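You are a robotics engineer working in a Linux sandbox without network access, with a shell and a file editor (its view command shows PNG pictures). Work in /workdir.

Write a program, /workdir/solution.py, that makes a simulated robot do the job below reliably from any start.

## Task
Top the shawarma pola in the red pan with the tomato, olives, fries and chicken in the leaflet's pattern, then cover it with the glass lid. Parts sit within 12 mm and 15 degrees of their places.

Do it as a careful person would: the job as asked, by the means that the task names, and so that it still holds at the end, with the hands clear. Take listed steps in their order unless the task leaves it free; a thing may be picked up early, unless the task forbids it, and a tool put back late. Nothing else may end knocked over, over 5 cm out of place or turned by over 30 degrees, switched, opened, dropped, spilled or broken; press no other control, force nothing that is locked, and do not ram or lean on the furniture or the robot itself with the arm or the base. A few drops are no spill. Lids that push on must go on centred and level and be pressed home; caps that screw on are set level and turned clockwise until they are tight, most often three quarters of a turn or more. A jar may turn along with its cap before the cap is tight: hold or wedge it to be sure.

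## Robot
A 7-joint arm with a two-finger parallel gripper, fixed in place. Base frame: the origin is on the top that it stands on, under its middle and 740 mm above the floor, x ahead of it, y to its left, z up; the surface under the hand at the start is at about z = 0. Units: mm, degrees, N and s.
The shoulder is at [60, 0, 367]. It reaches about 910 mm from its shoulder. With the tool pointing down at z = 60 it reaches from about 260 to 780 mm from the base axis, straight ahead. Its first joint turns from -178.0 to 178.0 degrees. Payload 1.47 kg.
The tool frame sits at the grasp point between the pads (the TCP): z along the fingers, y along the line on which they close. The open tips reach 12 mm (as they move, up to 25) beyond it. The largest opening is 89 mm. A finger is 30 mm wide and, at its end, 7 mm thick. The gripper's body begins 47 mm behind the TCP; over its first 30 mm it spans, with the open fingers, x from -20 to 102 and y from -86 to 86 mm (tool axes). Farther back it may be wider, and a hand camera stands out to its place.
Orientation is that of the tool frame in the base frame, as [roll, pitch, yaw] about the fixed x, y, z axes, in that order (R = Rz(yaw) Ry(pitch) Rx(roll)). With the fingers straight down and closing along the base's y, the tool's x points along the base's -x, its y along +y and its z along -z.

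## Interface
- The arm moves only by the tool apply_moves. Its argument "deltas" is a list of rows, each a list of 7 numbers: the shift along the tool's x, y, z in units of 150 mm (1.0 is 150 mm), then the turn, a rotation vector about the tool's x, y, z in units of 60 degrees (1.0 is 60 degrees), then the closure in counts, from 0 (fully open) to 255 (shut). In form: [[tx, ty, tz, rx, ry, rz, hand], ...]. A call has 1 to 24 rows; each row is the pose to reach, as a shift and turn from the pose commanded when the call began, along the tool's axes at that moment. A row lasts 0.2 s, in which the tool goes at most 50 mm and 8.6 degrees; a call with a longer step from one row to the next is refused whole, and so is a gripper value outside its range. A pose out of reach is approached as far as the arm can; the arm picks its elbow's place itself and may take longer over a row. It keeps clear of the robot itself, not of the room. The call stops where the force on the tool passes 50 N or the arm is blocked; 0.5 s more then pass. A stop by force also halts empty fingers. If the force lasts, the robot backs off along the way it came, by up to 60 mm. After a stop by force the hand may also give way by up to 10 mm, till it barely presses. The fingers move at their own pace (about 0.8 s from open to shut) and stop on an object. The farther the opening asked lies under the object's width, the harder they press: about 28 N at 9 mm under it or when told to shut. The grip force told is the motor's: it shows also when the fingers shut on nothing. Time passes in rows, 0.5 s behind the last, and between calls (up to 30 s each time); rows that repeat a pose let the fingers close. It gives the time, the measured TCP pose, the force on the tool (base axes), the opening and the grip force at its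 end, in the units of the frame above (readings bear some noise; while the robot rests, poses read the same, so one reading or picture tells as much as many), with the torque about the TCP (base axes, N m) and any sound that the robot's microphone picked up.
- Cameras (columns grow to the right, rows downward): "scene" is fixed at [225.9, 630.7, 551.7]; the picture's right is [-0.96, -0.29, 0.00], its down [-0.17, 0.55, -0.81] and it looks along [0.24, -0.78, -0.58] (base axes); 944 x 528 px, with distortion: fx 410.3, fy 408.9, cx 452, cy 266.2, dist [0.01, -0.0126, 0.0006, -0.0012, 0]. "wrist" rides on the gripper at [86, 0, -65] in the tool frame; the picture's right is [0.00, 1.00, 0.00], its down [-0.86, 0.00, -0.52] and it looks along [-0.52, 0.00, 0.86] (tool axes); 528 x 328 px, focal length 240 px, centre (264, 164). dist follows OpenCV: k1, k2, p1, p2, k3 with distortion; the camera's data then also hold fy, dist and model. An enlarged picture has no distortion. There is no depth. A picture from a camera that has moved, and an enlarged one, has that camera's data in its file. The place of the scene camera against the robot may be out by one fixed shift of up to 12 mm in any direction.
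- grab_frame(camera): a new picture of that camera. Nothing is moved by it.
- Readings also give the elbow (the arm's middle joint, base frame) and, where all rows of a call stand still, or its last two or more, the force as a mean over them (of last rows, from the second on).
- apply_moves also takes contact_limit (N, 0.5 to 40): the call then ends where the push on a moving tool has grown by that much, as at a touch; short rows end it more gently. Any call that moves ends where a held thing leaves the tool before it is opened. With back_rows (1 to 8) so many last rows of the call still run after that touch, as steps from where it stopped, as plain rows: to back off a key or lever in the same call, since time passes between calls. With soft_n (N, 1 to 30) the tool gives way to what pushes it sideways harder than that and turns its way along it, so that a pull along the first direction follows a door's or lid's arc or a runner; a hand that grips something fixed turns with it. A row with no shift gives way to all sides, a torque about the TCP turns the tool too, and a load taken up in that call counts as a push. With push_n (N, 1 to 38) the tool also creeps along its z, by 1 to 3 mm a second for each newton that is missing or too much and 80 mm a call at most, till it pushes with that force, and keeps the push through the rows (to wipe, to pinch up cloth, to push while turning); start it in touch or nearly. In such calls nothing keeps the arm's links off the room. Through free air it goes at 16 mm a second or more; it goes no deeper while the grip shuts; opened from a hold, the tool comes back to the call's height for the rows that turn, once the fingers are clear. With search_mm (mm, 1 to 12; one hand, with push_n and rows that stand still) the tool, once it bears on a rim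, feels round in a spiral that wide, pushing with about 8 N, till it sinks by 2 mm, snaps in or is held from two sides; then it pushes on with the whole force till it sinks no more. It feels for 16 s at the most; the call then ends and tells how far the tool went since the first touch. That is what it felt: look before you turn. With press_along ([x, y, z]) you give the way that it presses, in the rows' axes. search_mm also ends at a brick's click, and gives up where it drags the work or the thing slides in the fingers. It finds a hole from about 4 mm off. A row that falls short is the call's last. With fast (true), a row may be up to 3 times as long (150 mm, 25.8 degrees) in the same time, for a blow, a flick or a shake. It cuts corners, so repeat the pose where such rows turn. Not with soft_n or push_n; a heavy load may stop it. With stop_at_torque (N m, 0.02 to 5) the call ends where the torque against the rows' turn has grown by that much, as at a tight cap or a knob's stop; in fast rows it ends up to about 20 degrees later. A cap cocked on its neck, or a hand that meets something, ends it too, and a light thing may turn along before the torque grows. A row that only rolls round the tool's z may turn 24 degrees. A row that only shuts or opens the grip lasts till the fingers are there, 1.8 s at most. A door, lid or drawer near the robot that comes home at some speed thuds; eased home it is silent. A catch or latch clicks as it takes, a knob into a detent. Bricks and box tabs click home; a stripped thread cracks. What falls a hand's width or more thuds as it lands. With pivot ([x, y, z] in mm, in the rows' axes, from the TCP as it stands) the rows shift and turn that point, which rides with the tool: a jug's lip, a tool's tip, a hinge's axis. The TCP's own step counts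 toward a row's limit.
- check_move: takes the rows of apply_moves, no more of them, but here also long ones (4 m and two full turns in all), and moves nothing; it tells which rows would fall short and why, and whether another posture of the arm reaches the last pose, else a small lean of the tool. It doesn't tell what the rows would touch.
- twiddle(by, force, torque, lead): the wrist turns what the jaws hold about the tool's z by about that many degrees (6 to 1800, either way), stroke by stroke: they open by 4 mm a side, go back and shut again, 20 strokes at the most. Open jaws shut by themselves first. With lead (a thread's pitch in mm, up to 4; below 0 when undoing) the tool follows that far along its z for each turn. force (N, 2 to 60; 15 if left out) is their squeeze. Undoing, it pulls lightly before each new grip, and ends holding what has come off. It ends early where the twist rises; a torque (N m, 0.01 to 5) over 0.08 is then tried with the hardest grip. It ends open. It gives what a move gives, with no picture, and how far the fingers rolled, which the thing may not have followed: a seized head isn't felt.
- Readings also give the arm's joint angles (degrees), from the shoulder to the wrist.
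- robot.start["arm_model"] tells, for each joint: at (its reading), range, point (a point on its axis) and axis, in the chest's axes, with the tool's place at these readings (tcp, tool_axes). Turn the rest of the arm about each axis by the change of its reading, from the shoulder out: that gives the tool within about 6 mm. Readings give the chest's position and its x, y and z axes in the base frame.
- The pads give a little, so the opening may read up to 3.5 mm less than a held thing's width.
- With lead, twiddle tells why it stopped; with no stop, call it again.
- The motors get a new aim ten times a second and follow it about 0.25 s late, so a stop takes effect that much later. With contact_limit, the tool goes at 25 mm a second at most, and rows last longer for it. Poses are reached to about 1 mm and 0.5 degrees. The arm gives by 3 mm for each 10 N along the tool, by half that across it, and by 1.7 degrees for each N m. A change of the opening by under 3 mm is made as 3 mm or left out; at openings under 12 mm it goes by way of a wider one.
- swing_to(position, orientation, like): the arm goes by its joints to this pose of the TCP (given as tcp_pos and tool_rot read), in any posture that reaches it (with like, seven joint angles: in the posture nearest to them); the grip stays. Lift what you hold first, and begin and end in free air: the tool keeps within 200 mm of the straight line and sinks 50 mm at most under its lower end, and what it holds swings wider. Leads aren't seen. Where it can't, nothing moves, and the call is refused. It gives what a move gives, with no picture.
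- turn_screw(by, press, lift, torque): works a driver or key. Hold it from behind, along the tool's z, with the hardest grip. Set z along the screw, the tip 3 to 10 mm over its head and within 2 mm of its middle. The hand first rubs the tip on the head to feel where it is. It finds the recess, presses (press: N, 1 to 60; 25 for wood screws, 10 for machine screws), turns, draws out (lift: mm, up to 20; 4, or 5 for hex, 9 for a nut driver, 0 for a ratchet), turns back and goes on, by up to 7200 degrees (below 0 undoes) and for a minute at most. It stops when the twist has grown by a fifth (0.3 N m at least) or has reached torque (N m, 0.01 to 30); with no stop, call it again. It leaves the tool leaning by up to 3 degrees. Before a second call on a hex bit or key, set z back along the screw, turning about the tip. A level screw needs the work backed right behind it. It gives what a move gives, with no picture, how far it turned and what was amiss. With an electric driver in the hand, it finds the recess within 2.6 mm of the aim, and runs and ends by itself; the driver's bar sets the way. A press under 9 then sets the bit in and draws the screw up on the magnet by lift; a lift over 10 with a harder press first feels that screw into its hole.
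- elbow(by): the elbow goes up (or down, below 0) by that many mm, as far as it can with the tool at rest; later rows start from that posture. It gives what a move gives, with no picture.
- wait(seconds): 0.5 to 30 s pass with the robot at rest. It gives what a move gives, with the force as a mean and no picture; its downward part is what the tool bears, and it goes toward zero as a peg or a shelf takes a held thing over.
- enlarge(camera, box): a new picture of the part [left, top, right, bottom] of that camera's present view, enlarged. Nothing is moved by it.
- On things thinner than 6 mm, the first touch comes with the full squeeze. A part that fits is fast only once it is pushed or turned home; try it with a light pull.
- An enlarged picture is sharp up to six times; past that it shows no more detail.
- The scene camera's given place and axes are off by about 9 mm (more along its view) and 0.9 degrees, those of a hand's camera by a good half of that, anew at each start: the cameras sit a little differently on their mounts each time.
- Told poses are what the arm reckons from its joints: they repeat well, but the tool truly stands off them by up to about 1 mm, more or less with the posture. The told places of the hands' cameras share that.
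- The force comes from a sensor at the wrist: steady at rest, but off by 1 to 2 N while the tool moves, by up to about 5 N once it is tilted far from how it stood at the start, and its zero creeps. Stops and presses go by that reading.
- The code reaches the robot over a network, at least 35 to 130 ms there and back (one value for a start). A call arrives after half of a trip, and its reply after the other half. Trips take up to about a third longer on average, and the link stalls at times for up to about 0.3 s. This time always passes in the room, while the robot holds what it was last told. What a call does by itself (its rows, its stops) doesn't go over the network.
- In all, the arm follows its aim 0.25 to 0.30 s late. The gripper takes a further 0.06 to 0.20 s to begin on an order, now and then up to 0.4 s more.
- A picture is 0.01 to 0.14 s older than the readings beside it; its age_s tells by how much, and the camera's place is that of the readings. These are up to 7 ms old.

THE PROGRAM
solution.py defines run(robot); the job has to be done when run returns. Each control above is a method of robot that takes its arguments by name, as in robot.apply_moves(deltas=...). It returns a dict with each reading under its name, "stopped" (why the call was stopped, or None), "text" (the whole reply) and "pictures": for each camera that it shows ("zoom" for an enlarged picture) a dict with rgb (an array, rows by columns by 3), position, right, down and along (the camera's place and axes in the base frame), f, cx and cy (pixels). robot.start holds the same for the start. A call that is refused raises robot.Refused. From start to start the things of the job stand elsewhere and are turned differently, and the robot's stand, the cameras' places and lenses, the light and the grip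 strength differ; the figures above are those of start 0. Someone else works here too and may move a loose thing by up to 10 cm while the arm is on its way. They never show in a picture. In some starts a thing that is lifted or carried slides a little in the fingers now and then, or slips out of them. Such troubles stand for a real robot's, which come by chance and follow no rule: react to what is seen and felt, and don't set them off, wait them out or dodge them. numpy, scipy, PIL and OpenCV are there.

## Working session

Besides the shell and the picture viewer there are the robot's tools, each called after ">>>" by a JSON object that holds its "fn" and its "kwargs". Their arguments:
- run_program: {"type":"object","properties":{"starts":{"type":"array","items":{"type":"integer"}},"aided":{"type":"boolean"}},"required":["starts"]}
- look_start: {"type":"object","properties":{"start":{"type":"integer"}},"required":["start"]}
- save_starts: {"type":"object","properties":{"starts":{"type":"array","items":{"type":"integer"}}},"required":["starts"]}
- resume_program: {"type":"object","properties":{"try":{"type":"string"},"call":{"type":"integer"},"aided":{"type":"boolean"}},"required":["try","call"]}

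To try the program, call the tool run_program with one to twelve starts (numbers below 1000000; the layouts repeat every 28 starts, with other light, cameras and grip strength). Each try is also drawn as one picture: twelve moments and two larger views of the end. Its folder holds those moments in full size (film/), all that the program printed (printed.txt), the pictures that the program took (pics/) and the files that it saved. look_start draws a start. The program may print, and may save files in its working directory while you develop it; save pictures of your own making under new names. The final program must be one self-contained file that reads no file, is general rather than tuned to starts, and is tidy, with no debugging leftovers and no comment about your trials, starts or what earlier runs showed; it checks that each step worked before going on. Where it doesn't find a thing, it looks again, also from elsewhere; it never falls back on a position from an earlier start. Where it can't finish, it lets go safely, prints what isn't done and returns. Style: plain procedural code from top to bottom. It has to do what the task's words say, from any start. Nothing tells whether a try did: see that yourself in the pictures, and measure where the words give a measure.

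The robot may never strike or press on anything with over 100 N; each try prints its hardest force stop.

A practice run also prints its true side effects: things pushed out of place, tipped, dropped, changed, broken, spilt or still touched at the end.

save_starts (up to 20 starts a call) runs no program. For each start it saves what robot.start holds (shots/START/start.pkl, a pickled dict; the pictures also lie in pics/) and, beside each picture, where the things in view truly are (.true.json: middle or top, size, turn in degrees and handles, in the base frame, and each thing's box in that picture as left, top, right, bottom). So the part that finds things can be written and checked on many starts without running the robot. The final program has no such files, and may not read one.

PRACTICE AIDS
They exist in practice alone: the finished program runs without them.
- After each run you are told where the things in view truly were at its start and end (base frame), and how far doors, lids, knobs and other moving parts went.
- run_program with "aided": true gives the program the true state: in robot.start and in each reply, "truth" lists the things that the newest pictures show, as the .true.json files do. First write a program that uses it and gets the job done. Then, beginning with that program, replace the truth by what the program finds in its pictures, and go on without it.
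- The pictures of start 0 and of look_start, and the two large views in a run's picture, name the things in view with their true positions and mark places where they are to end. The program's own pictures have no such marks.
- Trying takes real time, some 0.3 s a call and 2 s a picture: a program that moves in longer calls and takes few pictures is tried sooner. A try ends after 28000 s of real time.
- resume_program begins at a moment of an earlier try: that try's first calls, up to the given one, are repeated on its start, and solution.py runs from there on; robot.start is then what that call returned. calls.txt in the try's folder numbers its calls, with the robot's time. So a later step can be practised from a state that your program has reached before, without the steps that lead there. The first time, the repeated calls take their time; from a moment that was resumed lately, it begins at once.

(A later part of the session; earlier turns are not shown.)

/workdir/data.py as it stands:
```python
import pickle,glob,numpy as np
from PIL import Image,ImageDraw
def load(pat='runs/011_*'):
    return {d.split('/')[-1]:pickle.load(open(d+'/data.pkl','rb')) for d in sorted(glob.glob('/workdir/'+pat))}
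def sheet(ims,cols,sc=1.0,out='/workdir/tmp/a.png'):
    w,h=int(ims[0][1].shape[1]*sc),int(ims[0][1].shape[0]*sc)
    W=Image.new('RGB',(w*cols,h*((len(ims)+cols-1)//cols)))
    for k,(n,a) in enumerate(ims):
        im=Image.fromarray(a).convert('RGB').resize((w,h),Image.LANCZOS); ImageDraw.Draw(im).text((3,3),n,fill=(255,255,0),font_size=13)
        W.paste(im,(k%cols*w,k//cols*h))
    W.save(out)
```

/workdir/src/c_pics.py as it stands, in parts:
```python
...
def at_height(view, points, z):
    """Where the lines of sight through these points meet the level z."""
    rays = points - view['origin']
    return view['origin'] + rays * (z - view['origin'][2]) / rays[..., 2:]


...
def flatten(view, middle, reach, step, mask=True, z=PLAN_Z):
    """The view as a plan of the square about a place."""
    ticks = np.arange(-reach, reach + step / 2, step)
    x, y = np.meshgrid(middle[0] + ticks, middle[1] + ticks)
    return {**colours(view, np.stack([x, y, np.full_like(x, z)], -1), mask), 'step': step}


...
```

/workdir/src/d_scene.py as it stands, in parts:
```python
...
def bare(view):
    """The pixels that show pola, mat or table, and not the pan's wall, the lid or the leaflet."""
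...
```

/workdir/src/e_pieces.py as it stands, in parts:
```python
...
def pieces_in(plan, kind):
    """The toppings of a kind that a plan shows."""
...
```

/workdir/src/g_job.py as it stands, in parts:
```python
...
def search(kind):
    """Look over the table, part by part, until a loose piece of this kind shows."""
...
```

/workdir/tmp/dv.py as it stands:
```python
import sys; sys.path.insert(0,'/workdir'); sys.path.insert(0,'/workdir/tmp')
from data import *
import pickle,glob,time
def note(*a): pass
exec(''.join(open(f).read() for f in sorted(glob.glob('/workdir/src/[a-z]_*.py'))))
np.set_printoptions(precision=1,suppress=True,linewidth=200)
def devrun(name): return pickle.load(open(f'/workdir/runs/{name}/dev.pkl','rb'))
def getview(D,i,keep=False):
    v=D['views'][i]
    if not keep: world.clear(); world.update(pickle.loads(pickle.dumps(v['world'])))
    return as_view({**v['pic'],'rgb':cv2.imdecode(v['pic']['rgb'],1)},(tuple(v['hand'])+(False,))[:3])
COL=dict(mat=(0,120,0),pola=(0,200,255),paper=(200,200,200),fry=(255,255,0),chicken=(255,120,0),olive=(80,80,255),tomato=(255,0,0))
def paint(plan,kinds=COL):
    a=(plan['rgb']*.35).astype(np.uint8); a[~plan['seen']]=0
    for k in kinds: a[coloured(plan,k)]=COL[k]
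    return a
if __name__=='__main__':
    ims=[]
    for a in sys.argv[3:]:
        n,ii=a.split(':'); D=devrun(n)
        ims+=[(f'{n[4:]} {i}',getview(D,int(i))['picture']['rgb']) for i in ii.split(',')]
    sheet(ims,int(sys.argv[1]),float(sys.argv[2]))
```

>>> {"fn": "run_program", "kwargs": {"starts": [1,5,3,13,26,2,6,24], "aided": true}}

```text
start 1: the program ran to its end; ended at 734 s after 637 calls; force stops 0; side effects: none; picture: runs/019_start1/film.png
truly, at the start (base frame, mm): red nonstick pan middle [553.0, -45.0, 38.0], turned -180.0 degrees; glass lid middle [843.0, -65.0, 40.0], turned 180.0 degrees; french fry middle [357.0, -207.0, 16.0], turned -152.0 degrees; chicken piece middle [393.0, -73.0, 18.0], turned 14.0 degrees; olive ring middle [349.0, -41.0, 15.0], turned 1.0 degrees; french fry middle [223.0, -180.0, 16.0], turned -175.0 degrees; chicken piece middle [288.0, -27.0, 18.0], turned -5.0 degrees; olive ring middle [397.0, 22.0, 15.0], turned -58.0 degrees; french fry middle [328.0, -138.0, 16.0], turned -179.0 degrees; chicken piece middle [214.0, -42.0, 18.0], turned 62.0 degrees; olive ring middle [273.0, 73.0, 15.0], turned 169.0 degrees; french fry middle [223.0, -138.0, 16.0], turned -177.0 degrees; chicken piece middle [394.0, -30.0, 18.0], turned -172.0 degrees; olive ring middle [264.0, 116.0, 15.0], turned -60.0 degrees; french fry middle [328.0, -96.0, 16.0], turned -176.0 degrees; chicken piece middle [322.0, 60.0, 18.0], turned -110.0 degrees
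truly, at the end (base frame, mm): red nonstick pan middle [553.0, -45.0, 38.0], turned 180.0 degrees; glass lid middle [552.0, -46.0, 89.0], turned 180.0 degrees; french fry middle [554.0, 20.0, 36.0], turned -90.0 degrees; chicken piece middle [597.0, 31.0, 38.0], turned -31.0 degrees; french fry middle [491.0, -80.0, 36.0], turned -150.0 degrees; chicken piece middle [508.0, -120.0, 38.0], turned -30.0 degrees; olive ring middle [602.0, -45.0, 35.0], turned -57.0 degrees; french fry middle [612.0, -79.0, 36.0], turned 150.0 degrees; chicken piece middle [508.0, 30.0, 38.0], turned -150.0 degrees; olive ring middle [576.0, -2.0, 35.0], turned 165.0 degrees; french fry middle [495.0, -11.0, 36.0], turned 150.0 degrees; chicken piece middle [642.0, -49.0, 38.0], turned -89.0 degrees; olive ring middle [529.0, -88.0, 35.0], turned -71.0 degrees; french fry middle [610.0, -13.0, 36.0], turned -150.0 degrees; chicken piece middle [599.0, -120.0, 38.0], turned -150.0 degrees; olive ring middle [527.0, 0.0, 35.0], turned 0.0 degrees
laid {'tomato': 0, 'olive': 0, 'fry': 0, 'chicken': 6} t 638.8
laid {'tomato': 1, 'olive': 6, 'fry': 5, 'chicken': 6} t 668.0
laid {'tomato': 1, 'olive': 6, 'fry': 6, 'chicken': 6} t 672.2
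The pola is topped and covered.

start 5: the program ran to its end; ended at 750 s after 626 calls; force stops 0; side effects: none; picture: runs/019_start5/film.png
truly, at the start (base frame, mm): red nonstick pan middle [553.0, -45.0, 38.0], turned -180.0 degrees; glass lid middle [843.0, -65.0, 40.0], turned 180.0 degrees; french fry middle [289.0, -306.0, 6.0], turned 100.0 degrees; chicken piece middle [348.0, -43.0, 18.0], turned -180.0 degrees; olive ring middle [322.0, 134.0, 9.0], turned 0.0 degrees; french fry middle [249.0, -189.0, 16.0], turned -149.0 degrees; chicken piece middle [273.0, -43.0, 18.0], turned 165.0 degrees; olive ring middle [392.0, -46.0, 15.0], turned -98.0 degrees; french fry middle [328.0, -138.0, 16.0], turned -179.0 degrees; chicken piece middle [198.0, -43.0, 18.0], turned 176.0 degrees; olive ring middle [313.0, 70.0, 15.0], turned 0.0 degrees; french fry middle [223.0, -138.0, 16.0], turned -177.0 degrees; chicken piece middle [348.0, 11.0, 18.0], turned 168.0 degrees; olive ring middle [216.0, 120.0, 15.0], turned 168.0 degrees; french fry middle [328.0, -96.0, 16.0], turned -176.0 degrees; chicken piece middle [273.0, 11.0, 18.0], turned -178.0 degrees
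truly, at the end (base frame, mm): red nonstick pan middle [593.0, -24.0, 38.0], turned 180.0 degrees; glass lid middle [843.0, -65.0, 40.0], turned -180.0 degrees; french fry middle [534.0, -57.0, 36.0], turned -150.0 degrees; chicken piece middle [682.0, -21.0, 38.0], turned 90.0 degrees; olive ring middle [567.0, -66.0, 35.0], turned 75.0 degrees; french fry middle [593.0, -92.0, 36.0], turned -90.0 degrees; chicken piece middle [548.0, 53.0, 38.0], turned -150.0 degrees; olive ring middle [642.0, -22.0, 35.0], turned -95.0 degrees; french fry middle [651.0, -55.0, 36.0], turned 150.0 degrees; chicken piece middle [198.0, -43.0, 18.0], turned 176.0 degrees; olive ring middle [617.0, -65.0, 35.0], turned -1.0 degrees; french fry middle [534.0, 12.0, 36.0], turned 150.0 degrees; chicken piece middle [637.0, -98.0, 38.0], turned -150.0 degrees; olive ring middle [570.0, 22.0, 35.0], turned 164.0 degrees; french fry middle [652.0, 10.0, 36.0], turned -150.0 degrees; chicken piece middle [637.0, 53.0, 38.0], turned 150.0 degrees
OUT OF BUDGET

start 3: the program ran to its end; ended at 675 s after 487 calls; force stops 0; side effects: none; picture: runs/019_start3/film.png
truly, at the start (base frame, mm): red nonstick pan middle [553.0, -45.0, 38.0], turned -180.0 degrees; glass lid middle [891.0, -67.0, 40.0], turned 175.0 degrees; french fry middle [244.0, -281.0, 6.0], turned -89.0 degrees; chicken piece middle [290.0, 120.0, 18.0], turned 169.0 degrees; olive ring middle [219.0, 133.0, 10.0], turned 176.0 degrees; french fry middle [223.0, -180.0, 16.0], turned -175.0 degrees; chicken piece middle [273.0, -43.0, 18.0], turned 165.0 degrees; olive ring middle [394.0, -45.0, 15.0], turned -149.0 degrees; french fry middle [306.0, -150.0, 16.0], turned 138.0 degrees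; chicken piece middle [198.0, -43.0, 18.0], turned 176.0 degrees; olive ring middle [313.0, 70.0, 15.0], turned 0.0 degrees; french fry middle [223.0, -138.0, 16.0], turned -177.0 degrees; chicken piece middle [382.0, 33.0, 18.0], turned 11.0 degrees; olive ring middle [263.0, 82.0, 15.0], turned 0.0 degrees; french fry middle [328.0, -96.0, 16.0], turned -176.0 degrees; chicken piece middle [286.0, 25.0, 18.0], turned 96.0 degrees
truly, at the end (base frame, mm): red nonstick pan middle [553.0, -45.0, 38.0], turned 180.0 degrees; glass lid middle [552.0, -46.0, 89.0], turned 175.0 degrees; french fry middle [496.0, -78.0, 36.0], turned -151.0 degrees; chicken piece middle [464.0, -46.0, 38.0], turned 90.0 degrees; olive ring middle [527.0, -1.0, 35.0], turned -170.0 degrees; french fry middle [493.0, -12.0, 36.0], turned 150.0 degrees; olive ring middle [601.0, -45.0, 35.0], turned -149.0 degrees; french fry middle [611.0, -78.0, 36.0], turned 151.0 degrees; chicken piece middle [508.0, 32.0, 38.0], turned -149.0 degrees; olive ring middle [578.0, -87.0, 35.0], turned 0.0 degrees; french fry middle [554.0, -111.0, 36.0], turned 90.0 degrees; chicken piece middle [595.0, 33.0, 38.0], turned -30.0 degrees; olive ring middle [576.0, -1.0, 35.0], turned 1.0 degrees; french fry middle [610.0, -11.0, 36.0], turned -150.0 degrees; chicken piece middle [642.0, -44.0, 38.0], turned 91.0 degrees; olive ring middle [528.0, -88.0, 35.0], turned 1.0 degrees
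laid {'tomato': 1, 'olive': 4, 'fry': 6, 'chicken': 6} t 624.7
laid {'tomato': 1, 'olive': 6, 'fry': 6, 'chicken': 6} t 631.6
The pola is topped and covered.

start 13: the program ran to its end; ended at 615 s after 498 calls; force stops 0; side effects: none; picture: runs/019_start13/film.png
truly, at the start (base frame, mm): red nonstick pan middle [557.0, -41.0, 38.0], turned 180.0 degrees; glass lid middle [876.0, -5.0, 40.0], turned -81.0 degrees; french fry middle [284.0, -210.0, 16.0], turned -86.0 degrees; chicken piece middle [222.0, 137.0, 15.0], turned 100.0 degrees; olive ring middle [417.0, 74.0, 15.0], turned 0.0 degrees; french fry middle [226.0, -176.0, 16.0], turned -175.0 degrees; chicken piece middle [316.0, -55.0, 18.0], turned 4.0 degrees; olive ring middle [292.0, 118.0, 15.0], turned 170.0 degrees; french fry middle [332.0, -134.0, 16.0], turned -179.0 degrees; chicken piece middle [202.0, -38.0, 18.0], turned 175.0 degrees; olive ring middle [324.0, 42.0, 15.0], turned 53.0 degrees; french fry middle [227.0, -134.0, 16.0], turned -177.0 degrees; chicken piece middle [378.0, -26.0, 18.0], turned 27.0 degrees; olive ring middle [267.0, 86.0, 15.0], turned 0.0 degrees; french fry middle [332.0, -92.0, 16.0], turned -176.0 degrees; chicken piece middle [277.0, 15.0, 18.0], turned -179.0 degrees
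truly, at the end (base frame, mm): red nonstick pan middle [557.0, -41.0, 38.0], turned 180.0 degrees; glass lid middle [556.0, -42.0, 89.0], turned -81.0 degrees; french fry middle [556.0, 23.0, 36.0], turned -90.0 degrees; chicken piece middle [469.0, -43.0, 38.0], turned 94.0 degrees; olive ring middle [531.0, 3.0, 35.0], turned 0.0 degrees; french fry middle [497.0, -75.0, 36.0], turned -150.0 degrees; chicken piece middle [599.0, 36.0, 38.0], turned -30.0 degrees; olive ring middle [581.0, -85.0, 35.0], turned 159.0 degrees; french fry middle [613.0, -74.0, 36.0], turned 150.0 degrees; chicken piece middle [514.0, -119.0, 38.0], turned 151.0 degrees; olive ring middle [606.0, -41.0, 35.0], turned 61.0 degrees; french fry middle [497.0, -7.0, 36.0], turned 150.0 degrees; chicken piece middle [644.0, -42.0, 38.0], turned 90.0 degrees; olive ring middle [581.0, 2.0, 35.0], turned 0.0 degrees; french fry middle [613.0, -8.0, 36.0], turned -150.0 degrees; chicken piece middle [601.0, -118.0, 38.0], turned -150.0 degrees
laid {'tomato': 1, 'olive': 6, 'fry': 5, 'chicken': 6} t 570.0
laid {'tomato': 1, 'olive': 6, 'fry': 6, 'chicken': 6} t 574.3
The pola is topped and covered.

start 26: the program ran to its end; ended at 709 s after 566 calls; force stops 0; side effects: none; picture: runs/019_start26/film.png
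truly, at the start (base frame, mm): red nonstick pan middle [553.0, -45.0, 38.0], turned -180.0 degrees; glass lid middle [874.0, -60.0, 40.0], turned -90.0 degrees; french fry middle [305.0, -218.0, 15.0], turned 102.0 degrees; chicken piece middle [368.0, 85.0, 18.0], turned -108.0 degrees; olive ring middle [397.0, 31.0, 15.0], turned -60.0 degrees; french fry middle [223.0, -180.0, 16.0], turned -175.0 degrees; chicken piece middle [273.0, -43.0, 18.0], turned 165.0 degrees; olive ring middle [393.0, -40.0, 15.0], turned -55.0 degrees; french fry middle [328.0, -138.0, 16.0], turned -179.0 degrees; chicken piece middle [223.0, -60.0, 18.0], turned -2.0 degrees; olive ring middle [318.0, 87.0, 15.0], turned -163.0 degrees; french fry middle [223.0, -138.0, 16.0], turned -177.0 degrees; chicken piece middle [348.0, 11.0, 18.0], turned 168.0 degrees; olive ring middle [230.0, 64.0, 15.0], turned 80.0 degrees; french fry middle [328.0, -96.0, 16.0], turned -176.0 degrees; chicken piece middle [273.0, 11.0, 18.0], turned -178.0 degrees
truly, at the end (base frame, mm): red nonstick pan middle [553.0, -45.0, 38.0], turned 180.0 degrees; glass lid middle [555.0, -45.0, 89.0], turned -90.0 degrees; french fry middle [552.0, 20.0, 36.0], turned -89.0 degrees; chicken piece middle [598.0, -121.0, 38.0], turned -149.0 degrees; olive ring middle [576.0, -89.0, 35.0], turned -60.0 degrees; french fry middle [492.0, -82.0, 36.0], turned -149.0 degrees; chicken piece middle [593.0, 32.0, 38.0], turned 151.0 degrees; olive ring middle [600.0, -45.0, 35.0], turned -56.0 degrees; french fry middle [610.0, -78.0, 36.0], turned 150.0 degrees; chicken piece middle [508.0, 30.0, 38.0], turned 30.0 degrees; olive ring middle [576.0, -2.0, 35.0], turned -164.0 degrees; french fry middle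 [493.0, -12.0, 36.0], turned 150.0 degrees; chicken piece middle [640.0, -42.0, 38.0], turned 90.0 degrees; olive ring middle [504.0, -45.0, 35.0], turned 79.0 degrees; french fry middle [610.0, -12.0, 36.0], turned -150.0 degrees; chicken piece middle [510.0, -123.0, 38.0], turned 150.0 degrees
laid {'tomato': 0, 'olive': 0, 'fry': 0, 'chicken': 6} t 638.4
laid {'tomato': 1, 'olive': 6, 'fry': 6, 'chicken': 6} t 667.9
The pola is topped and covered.

start 2: the program ran to its end; ended at 751 s after 565 calls; force stops 0; side effects: none; picture: runs/019_start2/film.png
truly, at the start (base frame, mm): red nonstick pan middle [553.0, -95.0, 38.0], turned -180.0 degrees; glass lid middle [872.0, -45.0, 40.0], turned 90.0 degrees; french fry middle [221.0, -334.0, 6.0], turned -121.0 degrees; chicken piece middle [348.0, -93.0, 18.0], turned -180.0 degrees; olive ring middle [281.0, 83.0, 10.0], turned -166.0 degrees; french fry middle [223.0, -230.0, 16.0], turned -175.0 degrees; chicken piece middle [273.0, -93.0, 18.0], turned 165.0 degrees; olive ring middle [401.0, 84.0, 10.0], turned -51.0 degrees; french fry middle [328.0, -188.0, 16.0], turned -179.0 degrees; chicken piece middle [198.0, -93.0, 18.0], turned 176.0 degrees; olive ring middle [323.0, 30.0, 15.0], turned -48.0 degrees; french fry middle [223.0, -188.0, 16.0], turned -177.0 degrees; chicken piece middle [382.0, -36.0, 18.0], turned -30.0 degrees; olive ring middle [263.0, 32.0, 15.0], turned 0.0 degrees; french fry middle [328.0, -146.0, 16.0], turned -176.0 degrees; chicken piece middle [296.0, -31.0, 18.0], turned -126.0 degrees
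truly, at the end (base frame, mm): red nonstick pan middle [553.0, -95.0, 38.0], turned 180.0 degrees; glass lid middle [872.0, -45.0, 40.0], turned 90.0 degrees; french fry middle [221.0, -334.0, 6.0], turned -121.0 degrees; chicken piece middle [348.0, -93.0, 18.0], turned -180.0 degrees; olive ring middle [529.0, -140.0, 35.0], turned -81.0 degrees; french fry middle [223.0, -230.0, 16.0], turned -175.0 degrees; chicken piece middle [273.0, -93.0, 18.0], turned 165.0 degrees; olive ring middle [575.0, -138.0, 35.0], turned -69.0 degrees; french fry middle [609.0, -129.0, 36.0], turned 151.0 degrees; chicken piece middle [198.0, -93.0, 18.0], turned 176.0 degrees; olive ring middle [600.0, -95.0, 35.0], turned -46.0 degrees; french fry middle [317.0, -167.0, 16.0], turned 180.0 degrees; chicken piece middle [382.0, -36.0, 18.0], turned -30.0 degrees; olive ring middle [575.0, -50.0, 35.0], turned 1.0 degrees; french fry middle [609.0, -63.0, 36.0], turned -150.0 degrees; chicken piece middle [296.0, -31.0, 18.0], turned -126.0 degrees
OUT OF BUDGET

start 6: the program ran to its end; ended at 619 s after 484 calls; force stops 0; side effects: none; picture: runs/019_start6/film.png
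truly, at the start (base frame, mm): red nonstick pan middle [553.0, -45.0, 38.0], turned -180.0 degrees; glass lid middle [886.0, -42.0, 40.0], turned 180.0 degrees; french fry middle [243.0, -270.0, 6.0], turned -1.0 degrees; chicken piece middle [385.0, 7.0, 18.0], turned 176.0 degrees; olive ring middle [413.0, 70.0, 15.0], turned 0.0 degrees; french fry middle [223.0, -180.0, 16.0], turned -175.0 degrees; chicken piece middle [273.0, -43.0, 18.0], turned 165.0 degrees; olive ring middle [377.0, 65.0, 15.0], turned 137.0 degrees; french fry middle [328.0, -138.0, 16.0], turned -179.0 degrees; chicken piece middle [211.0, -31.0, 18.0], turned -20.0 degrees; olive ring middle [300.0, 96.0, 15.0], turned -30.0 degrees; french fry middle [223.0, -138.0, 16.0], turned -177.0 degrees; chicken piece middle [400.0, 160.0, 8.0], turned -7.0 degrees; olive ring middle [245.0, 12.0, 15.0], turned -1.0 degrees; french fry middle [328.0, -96.0, 16.0], turned -176.0 degrees; chicken piece middle [290.0, 22.0, 18.0], turned 26.0 degrees
truly, at the end (base frame, mm): red nonstick pan middle [553.0, -45.0, 38.0], turned 180.0 degrees; glass lid middle [553.0, -45.0, 89.0], turned -180.0 degrees; french fry middle [493.0, -81.0, 36.0], turned 30.0 degrees; chicken piece middle [641.0, -43.0, 38.0], turned 91.0 degrees; french fry middle [492.0, -12.0, 36.0], turned 150.0 degrees; chicken piece middle [596.0, 32.0, 38.0], turned 150.0 degrees; olive ring middle [602.0, -45.0, 35.0], turned 138.0 degrees; french fry middle [611.0, -78.0, 36.0], turned 151.0 degrees; chicken piece middle [508.0, 31.0, 38.0], turned 30.0 degrees; olive ring middle [576.0, -2.0, 35.0], turned -29.0 degrees; french fry middle [553.0, -112.0, 36.0], turned 90.0 degrees; chicken piece middle [510.0, -122.0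, 38.0], turned -30.0 degrees; olive ring middle [528.0, -88.0, 35.0], turned -1.0 degrees; french fry middle [611.0, -11.0, 36.0], turned -149.0 degrees; chicken piece middle [597.0, -122.0, 38.0], turned 31.0 degrees; olive ring middle [527.0, -2.0, 35.0], turned 0.0 degrees
laid {'tomato': 1, 'olive': 6, 'fry': 6, 'chicken': 6} t 585.3
The pola is topped and covered.

start 24: the program ran to its end; ended at 637 s after 517 calls; force stops 0; side effects: none; picture: runs/019_start24/film.png
truly, at the start (base frame, mm): red nonstick pan middle [559.0, -44.0, 38.0], turned -179.0 degrees; glass lid middle [906.0, 2.0, 40.0], turned 176.0 degrees; french fry middle [296.0, -219.0, 16.0], turned -60.0 degrees; chicken piece middle [354.0, -45.0, 18.0], turned -179.0 degrees; olive ring middle [713.0, -63.0, 15.0], turned 21.0 degrees; french fry middle [221.0, -191.0, 16.0], turned 142.0 degrees; chicken piece middle [279.0, 99.0, 18.0], turned -87.0 degrees; olive ring middle [388.0, 121.0, 15.0], turned 171.0 degrees; french fry middle [335.0, -140.0, 16.0], turned -178.0 degrees; chicken piece middle [204.0, -47.0, 18.0], turned 176.0 degrees; olive ring middle [317.0, 68.0, 15.0], turned 1.0 degrees; french fry middle [230.0, -141.0, 16.0], turned -176.0 degrees; chicken piece middle [339.0, 134.0, 13.0], turned -170.0 degrees; olive ring middle [214.0, 101.0, 15.0], turned -11.0 degrees; french fry middle [281.0, -107.0, 16.0], turned -89.0 degrees; chicken piece middle [278.0, 8.0, 18.0], turned -178.0 degrees
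truly, at the end (base frame, mm): red nonstick pan middle [559.0, -44.0, 38.0], turned -179.0 degrees; glass lid middle [559.0, -45.0, 89.0], turned 176.0 degrees; french fry middle [558.0, 26.0, 36.0], turned -89.0 degrees; chicken piece middle [646.0, -41.0, 38.0], turned 91.0 degrees; olive ring middle [506.0, -45.0, 35.0], turned 23.0 degrees; french fry middle [499.0, -11.0, 36.0], turned 151.0 degrees; chicken piece middle [601.0, 33.0, 38.0], turned -25.0 degrees; olive ring middle [584.0, -87.0, 35.0], turned 172.0 degrees; french fry middle [616.0, -11.0, 36.0], turned -149.0 degrees; chicken piece middle [517.0, -123.0, 38.0], turned 151.0 degrees; olive ring middle [608.0, -43.0, 35.0], turned 17.0 degrees; french fry middle [561.0, -111.0, 36.0], turned 91.0 degrees; chicken piece middle [471.0, -49.0, 38.0], turned -95.0 degrees; olive ring middle [535.0, -89.0, 35.0], turned -12.0 degrees; french fry middle [502.0, -80.0, 36.0], turned -149.0 degrees; olive ring middle [583.0, -2.0, 35.0], turned 2.0 degrees
laid {'tomato': 1, 'olive': 5, 'fry': 6, 'chicken': 6} t 581.9
laid {'tomato': 1, 'olive': 6, 'fry': 6, 'chicken': 6} t 585.5
Not done: the lid was not found.
```

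```bash
cd /workdir; cat > tmp/an.py <<'E'
import sys,re,glob
for d in sys.argv[1:]:
  for r in sorted(glob.glob(f'/workdir/runs/{d}*')):
    L=open(r+'/log.txt').read().splitlines(); print('==',r.split('/')[-1],L[-1][:70],'| picks',sum(' gripped' in l for l in L),'homes',sum(' home ' in l for l in L),'2views',sum('two views' in l for l in L))
    for l in L:
        bad=re.search(r'MISSED|BLOCKED|LOST|NO PLAN|SEARCH|REFIND|Traceback|left the tool|PUSH|FLIP',l)
        m=re.search(r'misfit (\w+) (\d) ([\d.]+)',l)
        if m and .45<float(m[3])<3: bad=1
        m=re.search(r'  move (.*) off \[([^\]]*)\]',l)
        if m and ('as much a' not in m[1] and max(abs(float(x)) for x in m[2].split())>5): bad=1
        if bad: print(re.sub(r'\s+',' ',l)[:190])
E
python3 tmp/an.py 019
```

```text
== 019_start1  732.7 c637 real 4061.72 cpu 73.3 | picks 24 homes 8 2views 3
 160.3 c129 MISSED
 170.8 c146 NO PLAN
 207.1 c176 move to [212.1 106. 36.2 -90. 0. 0. ] off [ 0.1 -0.1 25.3 0.1 -0.1 -0. ] F [-0.3, -0.1, 0.6] J [63.7, 6.3, -45.5, 179.7, -48.8, -6.0, 156.9]
 207.1 c176 MISSED
 549.5 c441 REFIND PAN [554.8 -44.3] 90.0
 572.4 c463 misfit chicken 2 0.8
 589.9 c478 misfit chicken 2 0.8
 697.2 c600 move stopped in row 16: the force on the tool changed by as much to [544.1 -44.5 109.1 -4.7 39.9 -3.3] off [-0.2 0.1 15.4 0. 0.3 0. ] F [-0.4, 0.3, -3.5] J [-6.8, 27.3, 1.3, 151.
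== 019_start13  613.6 c498 real 3355.98 cpu 50.67 | picks 22 homes 8 2views 3
 60.3 c45 MISSED
 372.2 c312 move stopped in row 5: the held thing left the tool; the commande to [493.9 -78.2 108. 30. 0. 0. ] off [-113.8 -55.4 -0.9 -13.6 -0.4 -0.1] F [-0.4, 0.2, 0.3] J [3.4, 7.3, -24.3, 
 372.2 c312 LOST [ 380.1 -133.6 107.1 16.4 -0.4 -0.1]
 597.2 c486 move stopped in row 16: the force on the tool changed by as much to [547.9 -42.2 109.1 -0.4 40. -0.3] off [-0.1 -0.2 14.6 -0. -0. -0. ] F [0.5, 0.9, -2.8] J [-55.3, 45.0, 57.3, 1
== 019_start2  751.1 c565 real 3338.88 cpu 102.17 | picks 18 homes 9 2views 2
 84.1 c55 REFIND PAN [553.6 -96. ] 90.5
 84.1 c55 SEARCH tomato
 127.6 c92 LOST [553.8 -95.6 107.9 -14.6 0.3 -0.1]
 131.8 c99 misfit tomato 0 1.3
 209.6 c162 misfit olive 3 0.87
 332.8 c245 REFIND PAN [552.8 -96.1] 90.5
 335.9 c249 misfit olive 5 0.52
 369.1 c285 REFIND PAN [552.3 -96.8] 90.5
 416.6 c318 BLOCKED
 441.1 c335 REFIND PAN [552.5 -96.7] 90.5
 497.1 c379 REFIND PAN [552.4 -97.2] 90.5
 588.6 c449 REFIND PAN [552.3 -96.3] 90.5
 607.0 c466 REFIND PAN [552. -96.7] 90.5
 636.7 c487 BLOCKED
 659.0 c502 REFIND PAN [553.1 -95.6] 90.0
 690.3 c525 BLOCKED
 723.9 c547 BLOCKED
 751.1 c565 move stopped in row 5: the held thing left the tool; the commande to [ 343.5 -167.3 108. -0.3 0.1 0.1] off [-0.4 0.2 -0.7 -0. -0. -0.1] F [-0.2, 0.4, -0.2] J [-19.7, 4.1, -10.3, 
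 751.1 c565 LOST [ 343.1 -167.1 107.3 -0.3 0.1 -0. ]
== 019_start24  635.6 c517 real 3543.07 cpu 55.84 | picks 22 homes 9 2views 3
 79.8 c65 move stopped in row 11: the arm was blocked (arm near the robot's to [328.4 69.8 108. 60. 20.5 5.5] off [20.6 0.3 -0.3 -0.8 -0.6 -0. ] F [0.4, 0.3, 0.1] J [-14.0, 3.8, 27.7, 177.9,
 236.3 c188 MISSED
 391.2 c303 move stopped in row 4: the held thing left the tool; the commande to [353.6 -45.5 108. 0. 0. 0.1] off [ 0.2 0. 0.3 0.3 0.2 -0.1] F [-0.1, 0.0, -0.3] J [30.0, -1.1, -39.3, 164.2, 
 391.2 c303 LOST [353.8 -45.5 108.3 0.3 0.2 0. ]
 467.5 c366 misfit chicken 5 0.47
 542.6 c422 SEARCH chicken
 607.9 c480 move stopped in row 16: the force on the tool changed by as much to [550. -44.9 109.1 0.1 40. 0. ] off [-0.2 -0.4 14.8 0.1 -0.1 -0.1] F [-0.1, 0.2, -3.7] J [-13.3, 27.6, 4.3, 149
== 019_start26  707.9 c566 real 3951.5 cpu 68.08 | picks 22 homes 8 2views 1
 132.9 c108 move stopped in row 2: the arm was blocked (arm near the robot's to [226.8 62.7 36.2 -75. 0. 0. ] off [ 0.3 0. 32.2 -0.3 -0.5 -0. ] F [0.0, 0.3, -0.1] J [65.2, 1.1, -64.4, 180.7,
 132.9 c108 MISSED
 302.1 c228 BLOCKED
 583.6 c434 REFIND PAN [552.8 -45.6] 90.5
 694.6 c556 move stopped in row 15: the force on the tool changed by as much to [542.7 -42.9 109.1 -4.3 39.9 -3. ] off [ 0.4 -0.2 16.1 -0.3 0.2 -0.3] F [-1.2, -0.1, -2.4] J [4.0, 27.4, -11.2
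== 019_start3  674.4 c487 real 3556.22 cpu 52.24 | picks 22 homes 10 2views 3
 205.2 c150 misfit olive 0 0.8
 439.5 c316 MISSED
 655.7 c475 move stopped in row 16: the force on the tool changed by as much to [544.4 -44.5 109.1 -4.6 39.9 -3.2] off [ 0.2 -0.9 14.5 0. -0. -0.2] F [-0.5, 0.8, -2.1] J [46.6, 29.1, -45.5, 
== 019_start5  750.4 c626 real 3181.35 cpu 62.19 | picks 18 homes 7 2views 2
 32.5 c21 SEARCH tomato
 61.0 c52 SEARCH tomato
 90.3 c83 SEARCH tomato
 118.3 c114 SEARCH tomato
 146.9 c145 SEARCH tomato
 175.0 c176 SEARCH tomato
 253.5 c254 REFIND PAN [593.4 -22.5] 89.5
 264.7 c260 REFIND PAN [592.7 -22.7] 90.0
 359.4 c331 misfit olive 2 0.61
== 019_start6  617.9 c484 real 3316.46 cpu 49.76 | picks 21 homes 8 2views 2
 26.9 c17 SEARCH tomato
 493.4 c387 misfit chicken 2 0.57
 609.0 c474 move stopped in row 14: the force on the tool changed by as much to [544.4 -44.9 109.1 -2.9 39.9 -2. ] off [ 0.5 0.1 17.6 -0. 0. 0.5] F [0.6, 1.8, -0.4] J [1.1, 27.0, -10.6, 150.
```

```bash
cd /workdir; sh() { awk -v a=$2 -v b=$3 '$1>=a && $1<=b' runs/019_start$1/log.txt | sed 's/  */ /g' | cut -c1-${4:-200}; }; sh 5 0 62 420 | grep -v "pan check 0"; echo; sh 6 20 50 300 | grep -v "pan check 0"; echo; sh 2 20 135 250| grep -v "pan check 0"
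```

```text
 5.0 c2 home [ -6. -10. -1. 139. -0. 50. -7.]
 8.3 c4 view 0 [359.2 -89.6 289.4 0.1 0.1 0.1] 
 10.3 c6 view 1 [601.2 -60.5 339.5 -0.3 24.7 -0.3] 
 11.9 c8 view 2 [739. -29.5 281.5 0.3 38.1 -0.1] 
 16.0 c10 view 3 [558.5 -52.8 197.1 80.1 1. 5.2] 
 19.0 c12 view 4 [537.5 -43.7 180.9 -0.1 10. -0. ] 
 22.0 c14 view 5 [563.6 -62.9 257.6 -80.1 0.9 -4.9] 
 28.1 c17 view 6 [284.5 32.1 174.5 -90. -15. -15.2] 
 28.1 c17 survey {'camera error': array([-4.5, 3.2, 4. , -0.4, 0.4, -0.2]), 'white': array([4.8, 4.8, 4.8], dtype=float32), 'leaflet': array([[ 329.9, -274.2],
 28.1 c17 map tom[734, 136, 5]0.61 oli[324, 130, 20]0.45 fry[292, -305, 6]0.83 fry[249, -188, 16]0.81 fry[224, -136, 16]0.80 fry[328, -139, 16]0.79 fry[327, -97, 16]0.79 oli[391, -46, 15]0.61 oli[211, 70, 15]0.63 oli[312, 70, 15]0.60 oli[162, 82, 15]0.62 oli[216, 117, 20]0.63 fry[223, -97, 16]0.76 chi[197, -43, 18]0.73 chi[273, -43, 18]0.67 chi[347, -43, 18]0.72 chi[197, 11, 18]0.71 chi[273, 11, 18]0.70 chi[347, 11, 
 32.5 c20 view 7 [733.7 185.8 109.1 -90. -0. 0.1] 
 32.5 c21 view 8 [733.7 185.8 109.1 -90. -0. 0.1] zoom
 32.5 c21 examine tomato [763.4 81. 15. ] 0.0 tilt 0.0 share 0.01
 32.5 c21 SEARCH tomato
 35.9 c24 view 9 [552.9 -10.2 204.3 -90. -0. 0.1] 
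 35.9 c24 pan check 77 0.54
 38.4 c27 view 10 [339.3 108.3 184.8 -90. 0.1 0. ] 
 40.5 c30 view 11 [262.5 121.3 165.5 -90.1 -15. -15.1] 
 44.2 c33 view 12 [ 286.6 -96.1 169.9 -149.7 -13.4 -7.5] 
 46.3 c36 view 13 [ 368.7 -157.6 185.2 -150.1 0.3 -0.1] 
 49.2 c39 view 14 [ 266.1 -304.5 175.2 -119.8 -0. -0.1] 
 53.6 c42 view 15 [ 569.3 -186.9 184.6 -119.9 -0.1 0.2] 
 56.1 c45 view 16 [ 742.1 -141.1 185.7 -90.1 0.3 0.1] 
 59.2 c48 view 17 [743.8 117.3 184.1 -90.2 -0. -0.1] 
 61.0 c51 view 18 [732.5 179.1 112. -90.2 -0.1 -0.2] 
 61.0 c52 view 19 [732.5 179.1 112. -90.2 -0.1 -0.2] zoom
 61.0 c52 examine tomato [731.6 128.4 15. ] 0.0 tilt 0.0 share 0.04
 61.0 c52 SEARCH tomato

 21.1 c14 view 5 [550.1 -64.3 258.1 -80. 0.7 -5. ] 
 26.9 c17 view 6 [284.1 31.3 174. -89.9 -14.6 -14.9] 
 26.9 c17 survey {'camera error': array([-0.3, 1.9, 6.8, -0.3, -0.1, -0.1]), 'white': array([4.5, 4.6, 4.6], dtype=float32), 'leaflet': array([[ 313.1, -275.6],
 26.9 c17 map oli[729, 140, 5]0.76 oli[712, 142, 10]0.66 oli[412, 68, 20]0.64 fry[244, -270, 6]0.88 fry[223, -180, 16]0.85 fry[223, -138, 16]0.82 oli[379, 64, 20]0.69 fry[328, -139, 16]0.84 fry[328, -98, 16]0.83 oli[246, 10, 20]0.59 oli[212, 69, 15]0.61 oli[300, 95, 15]0.64 oli[226, 118, 20]0.52 fry
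 26.9 c17 SEARCH tomato
 29.8 c20 view 7 [553.2 -13.7 203.7 -90. -0.4 -0.1] 
 29.8 c20 pan check 79 0.86
 32.3 c23 view 8 [339.1 109.1 184.9 -90. 0.2 0.1] 
 34.3 c26 view 9 [261.8 119.5 165.1 -90.1 -15.1 -15. ] 
 37.8 c29 view 10 [ 286.4 -97.1 170.3 -149.8 -12.8 -7.4] 
 40.0 c32 view 11 [ 369.2 -159.7 184.6 -150.1 -0.2 0.2] 
 44.4 c35 view 12 [ 250.1 -301.1 175.6 -90.1 -0.1 -0.3] 
 48.8 c38 view 13 [ 551.6 -182.4 185.5 -90. 0. 0. ] 

 22.8 c14 view 5 [ 545.6 -109.8 256.6 -80. 0.6 -4.8] 
 26.3 c16 home [ -6. -10. -1. 139. -0. 50. -6.]
 28.6 c18 view 6 [360.6 -9.1 319.9 0. 0. 0.1] 
 31.0 c20 view 7 [600.7 20.6 368.8 0.2 24.8 -0. ] 
 32.5 c22 view 8 [739.4 49.8 311.6 -0.1 37.7 0. ] 
 36.5 c24 view 9 [ 547.2 -108.4 195.3 80.1 1.1 4.9] 
 39.4 c26 view 10 [525.5 -98.7 181.2 -0.4 10.1 0. ] 
 42.3 c28 view 11 [ 553.1 -117.8 257.6 -79.7 0.8 -4.9] 
 45.3 c30 home [-10. -10. 4. 139. 1. 50. -7.]
 47.9 c32 view 12 [ 370.6 -149.5 340.5 0. -0.1 -0.1] 
 50.1 c34 view 13 [ 609.3 -119.5 389.4 0.3 24.7 0.1] 
 51.7 c36 view 14 [750.7 -89.6 331.6 -0.1 38.1 0.2] 
 55.7 c38 view 15 [ 543.7 -106.1 196.9 80. 1.2 4.7] 
 58.6 c40 view 16 [521.9 -95.7 180.9 -0.1 9.8 0.3] 
 61.5 c42 view 17 [ 549.4 -115.5 257.6 -80. 0.9 -5.2] 
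 68.2 c45 view 18 [ 306.5 -58.1 180.5 -149.8 -12.8 -7.4] 
 68.2 c45 survey {'camera error': array([ 3.4, -4.1, 6.9, -0.4, -0. , -0.1]), 'white': array([4.7, 4.7, 4.7], dtype=float32), 'leaflet': array([[ 270.4, -325.4],
 68.2 c45 map tom[711, -116, 15]0.84 oli[710, -107, 15]0.76 oli[710, -126, 15]0.63 oli[725, -117, 20]0.40 fry[223, -336, 6]0.86 fry[224, -232, 16]0.80 fry[224, -189, 16]0.81 fry[224, -147, 16]0.83 oli[611, -279, 10]0.54 oli[226, 0, 15]0.63 oli[320, 3
 71.8 c48 view 19 [ 735.5 -75. 111.4 -120.3 -0.5 -0.1] 
 71.8 c48 pan check 18 3.02
 78.2 c51 view 20 [ 550.1 -106.7 197.2 80. 1.2 4.9] 
 81.1 c53 view 21 [529. -96.6 180.7 -0. 10.1 -0.2] 
 84.1 c55 view 22 [ 555.5 -116.2 256.9 -80. 1. -4.6] 
 84.1 c55 REFIND PAN [553.6 -96. ] 90.5
 84.1 c55 SEARCH tomato
 87.0 c58 view 23 [537.4 -66.9 205.7 -59.9 -0.1 -0.3] 
 87.0 c58 pan check 79 1.44
 89.4 c61 view 24 [323.3 51.8 185. -59.9 0.1 -0. ] 
 92.3 c64 view 25 [262.2 69.5 165.5 -90.2 -14.9 -14.8] 
 96.4 c66 home [ -5. -10. -2. 139. -0. 50. -6.]
 100.8 c69 view 26 [ 153.3 -222.4 171.1 29.8 13. 7.5] 
 103.7 c72 view 27 [ 311.1 -243.2 184.6 30.1 0. 0.1] 
 107.2 c75 view 28 [ 216.4 -386.1 176. -0.1 -0.1 0. ] 
 110.7 c78 view 29 [ 520.9 -265.5 184.8 0. -0.2 -0.1] 
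 110.7 c78 pan check 34 0.62
 113.4 c81 view 30 [ 710.3 -225.2 185.1 0.1 0.2 0. ] 
 116.2 c84 view 31 [ 662.5 -117.1 111.7 0.1 0.2 0. ] 
 116.2 c84 pan check 11 1.89
 116.2 c85 view 32 [ 662.5 -117.1 111.7 0.1 0.2 0. ] zoom
 116.2 c85 examine tomato [ 714.3 -116. 15. ] 0.0 tilt 0.0 share 0.92
 116.2 c85 misfit tomato 0 13.5
 116.2 c86 plan 4.7 grasp [ 714.3 -116. 34.8 -15. 0. 0. ] 45 drop [553.6 -96. 55.5 -14.5 0. 0. ]
 124.3 c89 gripped 31.6 2.8
 127.6 c92 LOST [553.8 -95.6 107.9 -14.6 0.3 -0.1]
 129.9 c95 view 33 [520. -95.9 204.8 0.3 -0.1 -0.1] 
 129.9 c95 pan check 79 1.31
 131.8 c98 view 34 [489.1 -92.9 132.4 0.2 -0.2 -0.1] 
 131.8 c98 pan check 69 1.91
 131.8 c99 view 35 [489.1 -92.9 132.4 0.2 -0.2 -0.1] zoom
 131.8 c99 examine tomato [538.5 -92.4 35. ] 0.0 tilt 0.0 share 0.91
 131.8 c99 misfit tomato 0 1.3
 131.8 c100 plan 0.5 grasp [538.5 -92.4 54.8 0. 0. 0. ] 45 drop [553.6 -96. 55.5 0.5 0. 0. ]
```

View /workdir/runs/019_start6/film.png

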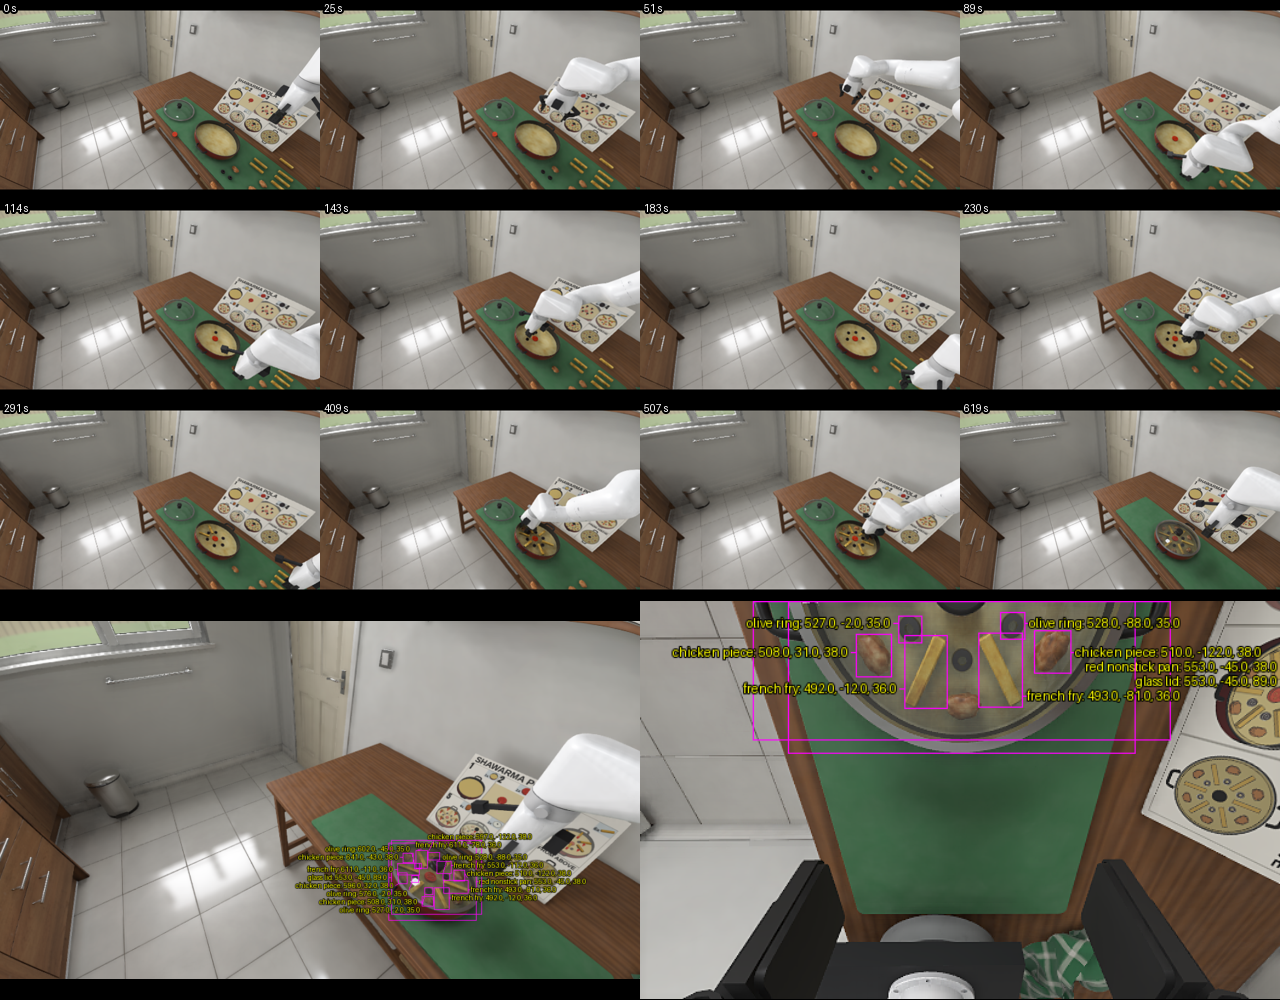

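```bash
cd /workdir; cat > tmp/v1.py <<'E'
from dv import *
ims=[]
for n,i,c in (('019_start5',7,(733,132)),('019_start5',8,(733,132)),('019_start5',17,(733,132)),('019_start5',19,(733,132)),('019_start6',1,(722,138)),('019_start6',2,(722,138)),('019_start2',19,(713,-116)),('019_start2',14,(713,-116))):
    D=devrun(n); v=getview(D,i); p=flatten(v,at_height(v,np.array([*c,12.]),20),60,.5,bare(v))
    ims.append((f'{n[4:]} {i}',p['rgb'].astype(np.uint8))); ims.append(('',paint(p,['tomato','olive'])))
    print(n,i,'hue',p['hue'][110:130,110:130].mean().round(),'sat',p['saturation'][110:130,110:130].mean().round(2),p['rgb'][110:130,110:130].mean((0,1)),[(k,q['middle'],round(q['share'],2)) for k in ('tomato','olive') for q in pieces_in(flatten(v,at_height(v,np.array([*c,12.]),20),120,1.25,bare(v)),k)])
sheet(ims,6,1)
E
python3 tmp/v1.py
```

```text
019_start5 7 hue -20.0 sat 0.19 [251.3 204.  208.7] [('olive', array([730.5, 128.9,  15. ]), np.float32(0.77))]
019_start5 8 hue -17.0 sat 0.2 [242.1 194.3 199. ] [('olive', array([730.5, 128.9,  15. ]), np.float32(0.78))]
019_start5 17 hue 9.0 sat 0.71 [183.4  86.5  74. ] [('tomato', array([731.9, 128.2,  15. ]), np.float32(0.59))]
019_start5 19 hue -10.0 sat 0.28 [240.4 178.5 180.6] [('olive', array([731.9, 126.7,  19.5]), np.float32(0.76))]Traceback (most recent call last):
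  File "/workdir/tmp/v1.py", line 4, in <module>
    D=devrun(n); v=getview(D,i); p=flatten(v,at_height(v,np.array([*c,12.]),20),60,.5,bare(v))
                                                                                      ~~~~^^^
  File "<string>", line 563, in bare
KeyError: 'pan'
```

```bash
cd /workdir; sed -i 's/D=devrun(n); v=getview(D,i);/D=devrun(n); getview(D,max(i,19)); v=getview(D,i,True);/' tmp/v1.py; python3 tmp/v1.py | tail -4
```

```text
019_start6 1 hue 0.0 sat 0.18 [240.2 203.5 203.5] [('olive', array([729.7, 141.3,   5. ]), np.float32(0.77)), ('olive', array([712.2, 140.5,   9.5]), np.float32(0.64))]
019_start6 2 hue 27.0 sat 0.18 [45.2 38.1 35.9] []
019_start2 19 hue 5.0 sat 0.79 [161.5  73.5  67.7] [('tomato', array([ 710. , -117.9,   15. ]), np.float32(0.67))]
019_start2 14 hue 13.0 sat 0.96 [158.3  60.2  46.8] [('tomato', array([ 711. , -115.8,   15. ]), np.float32(0.84))]
```

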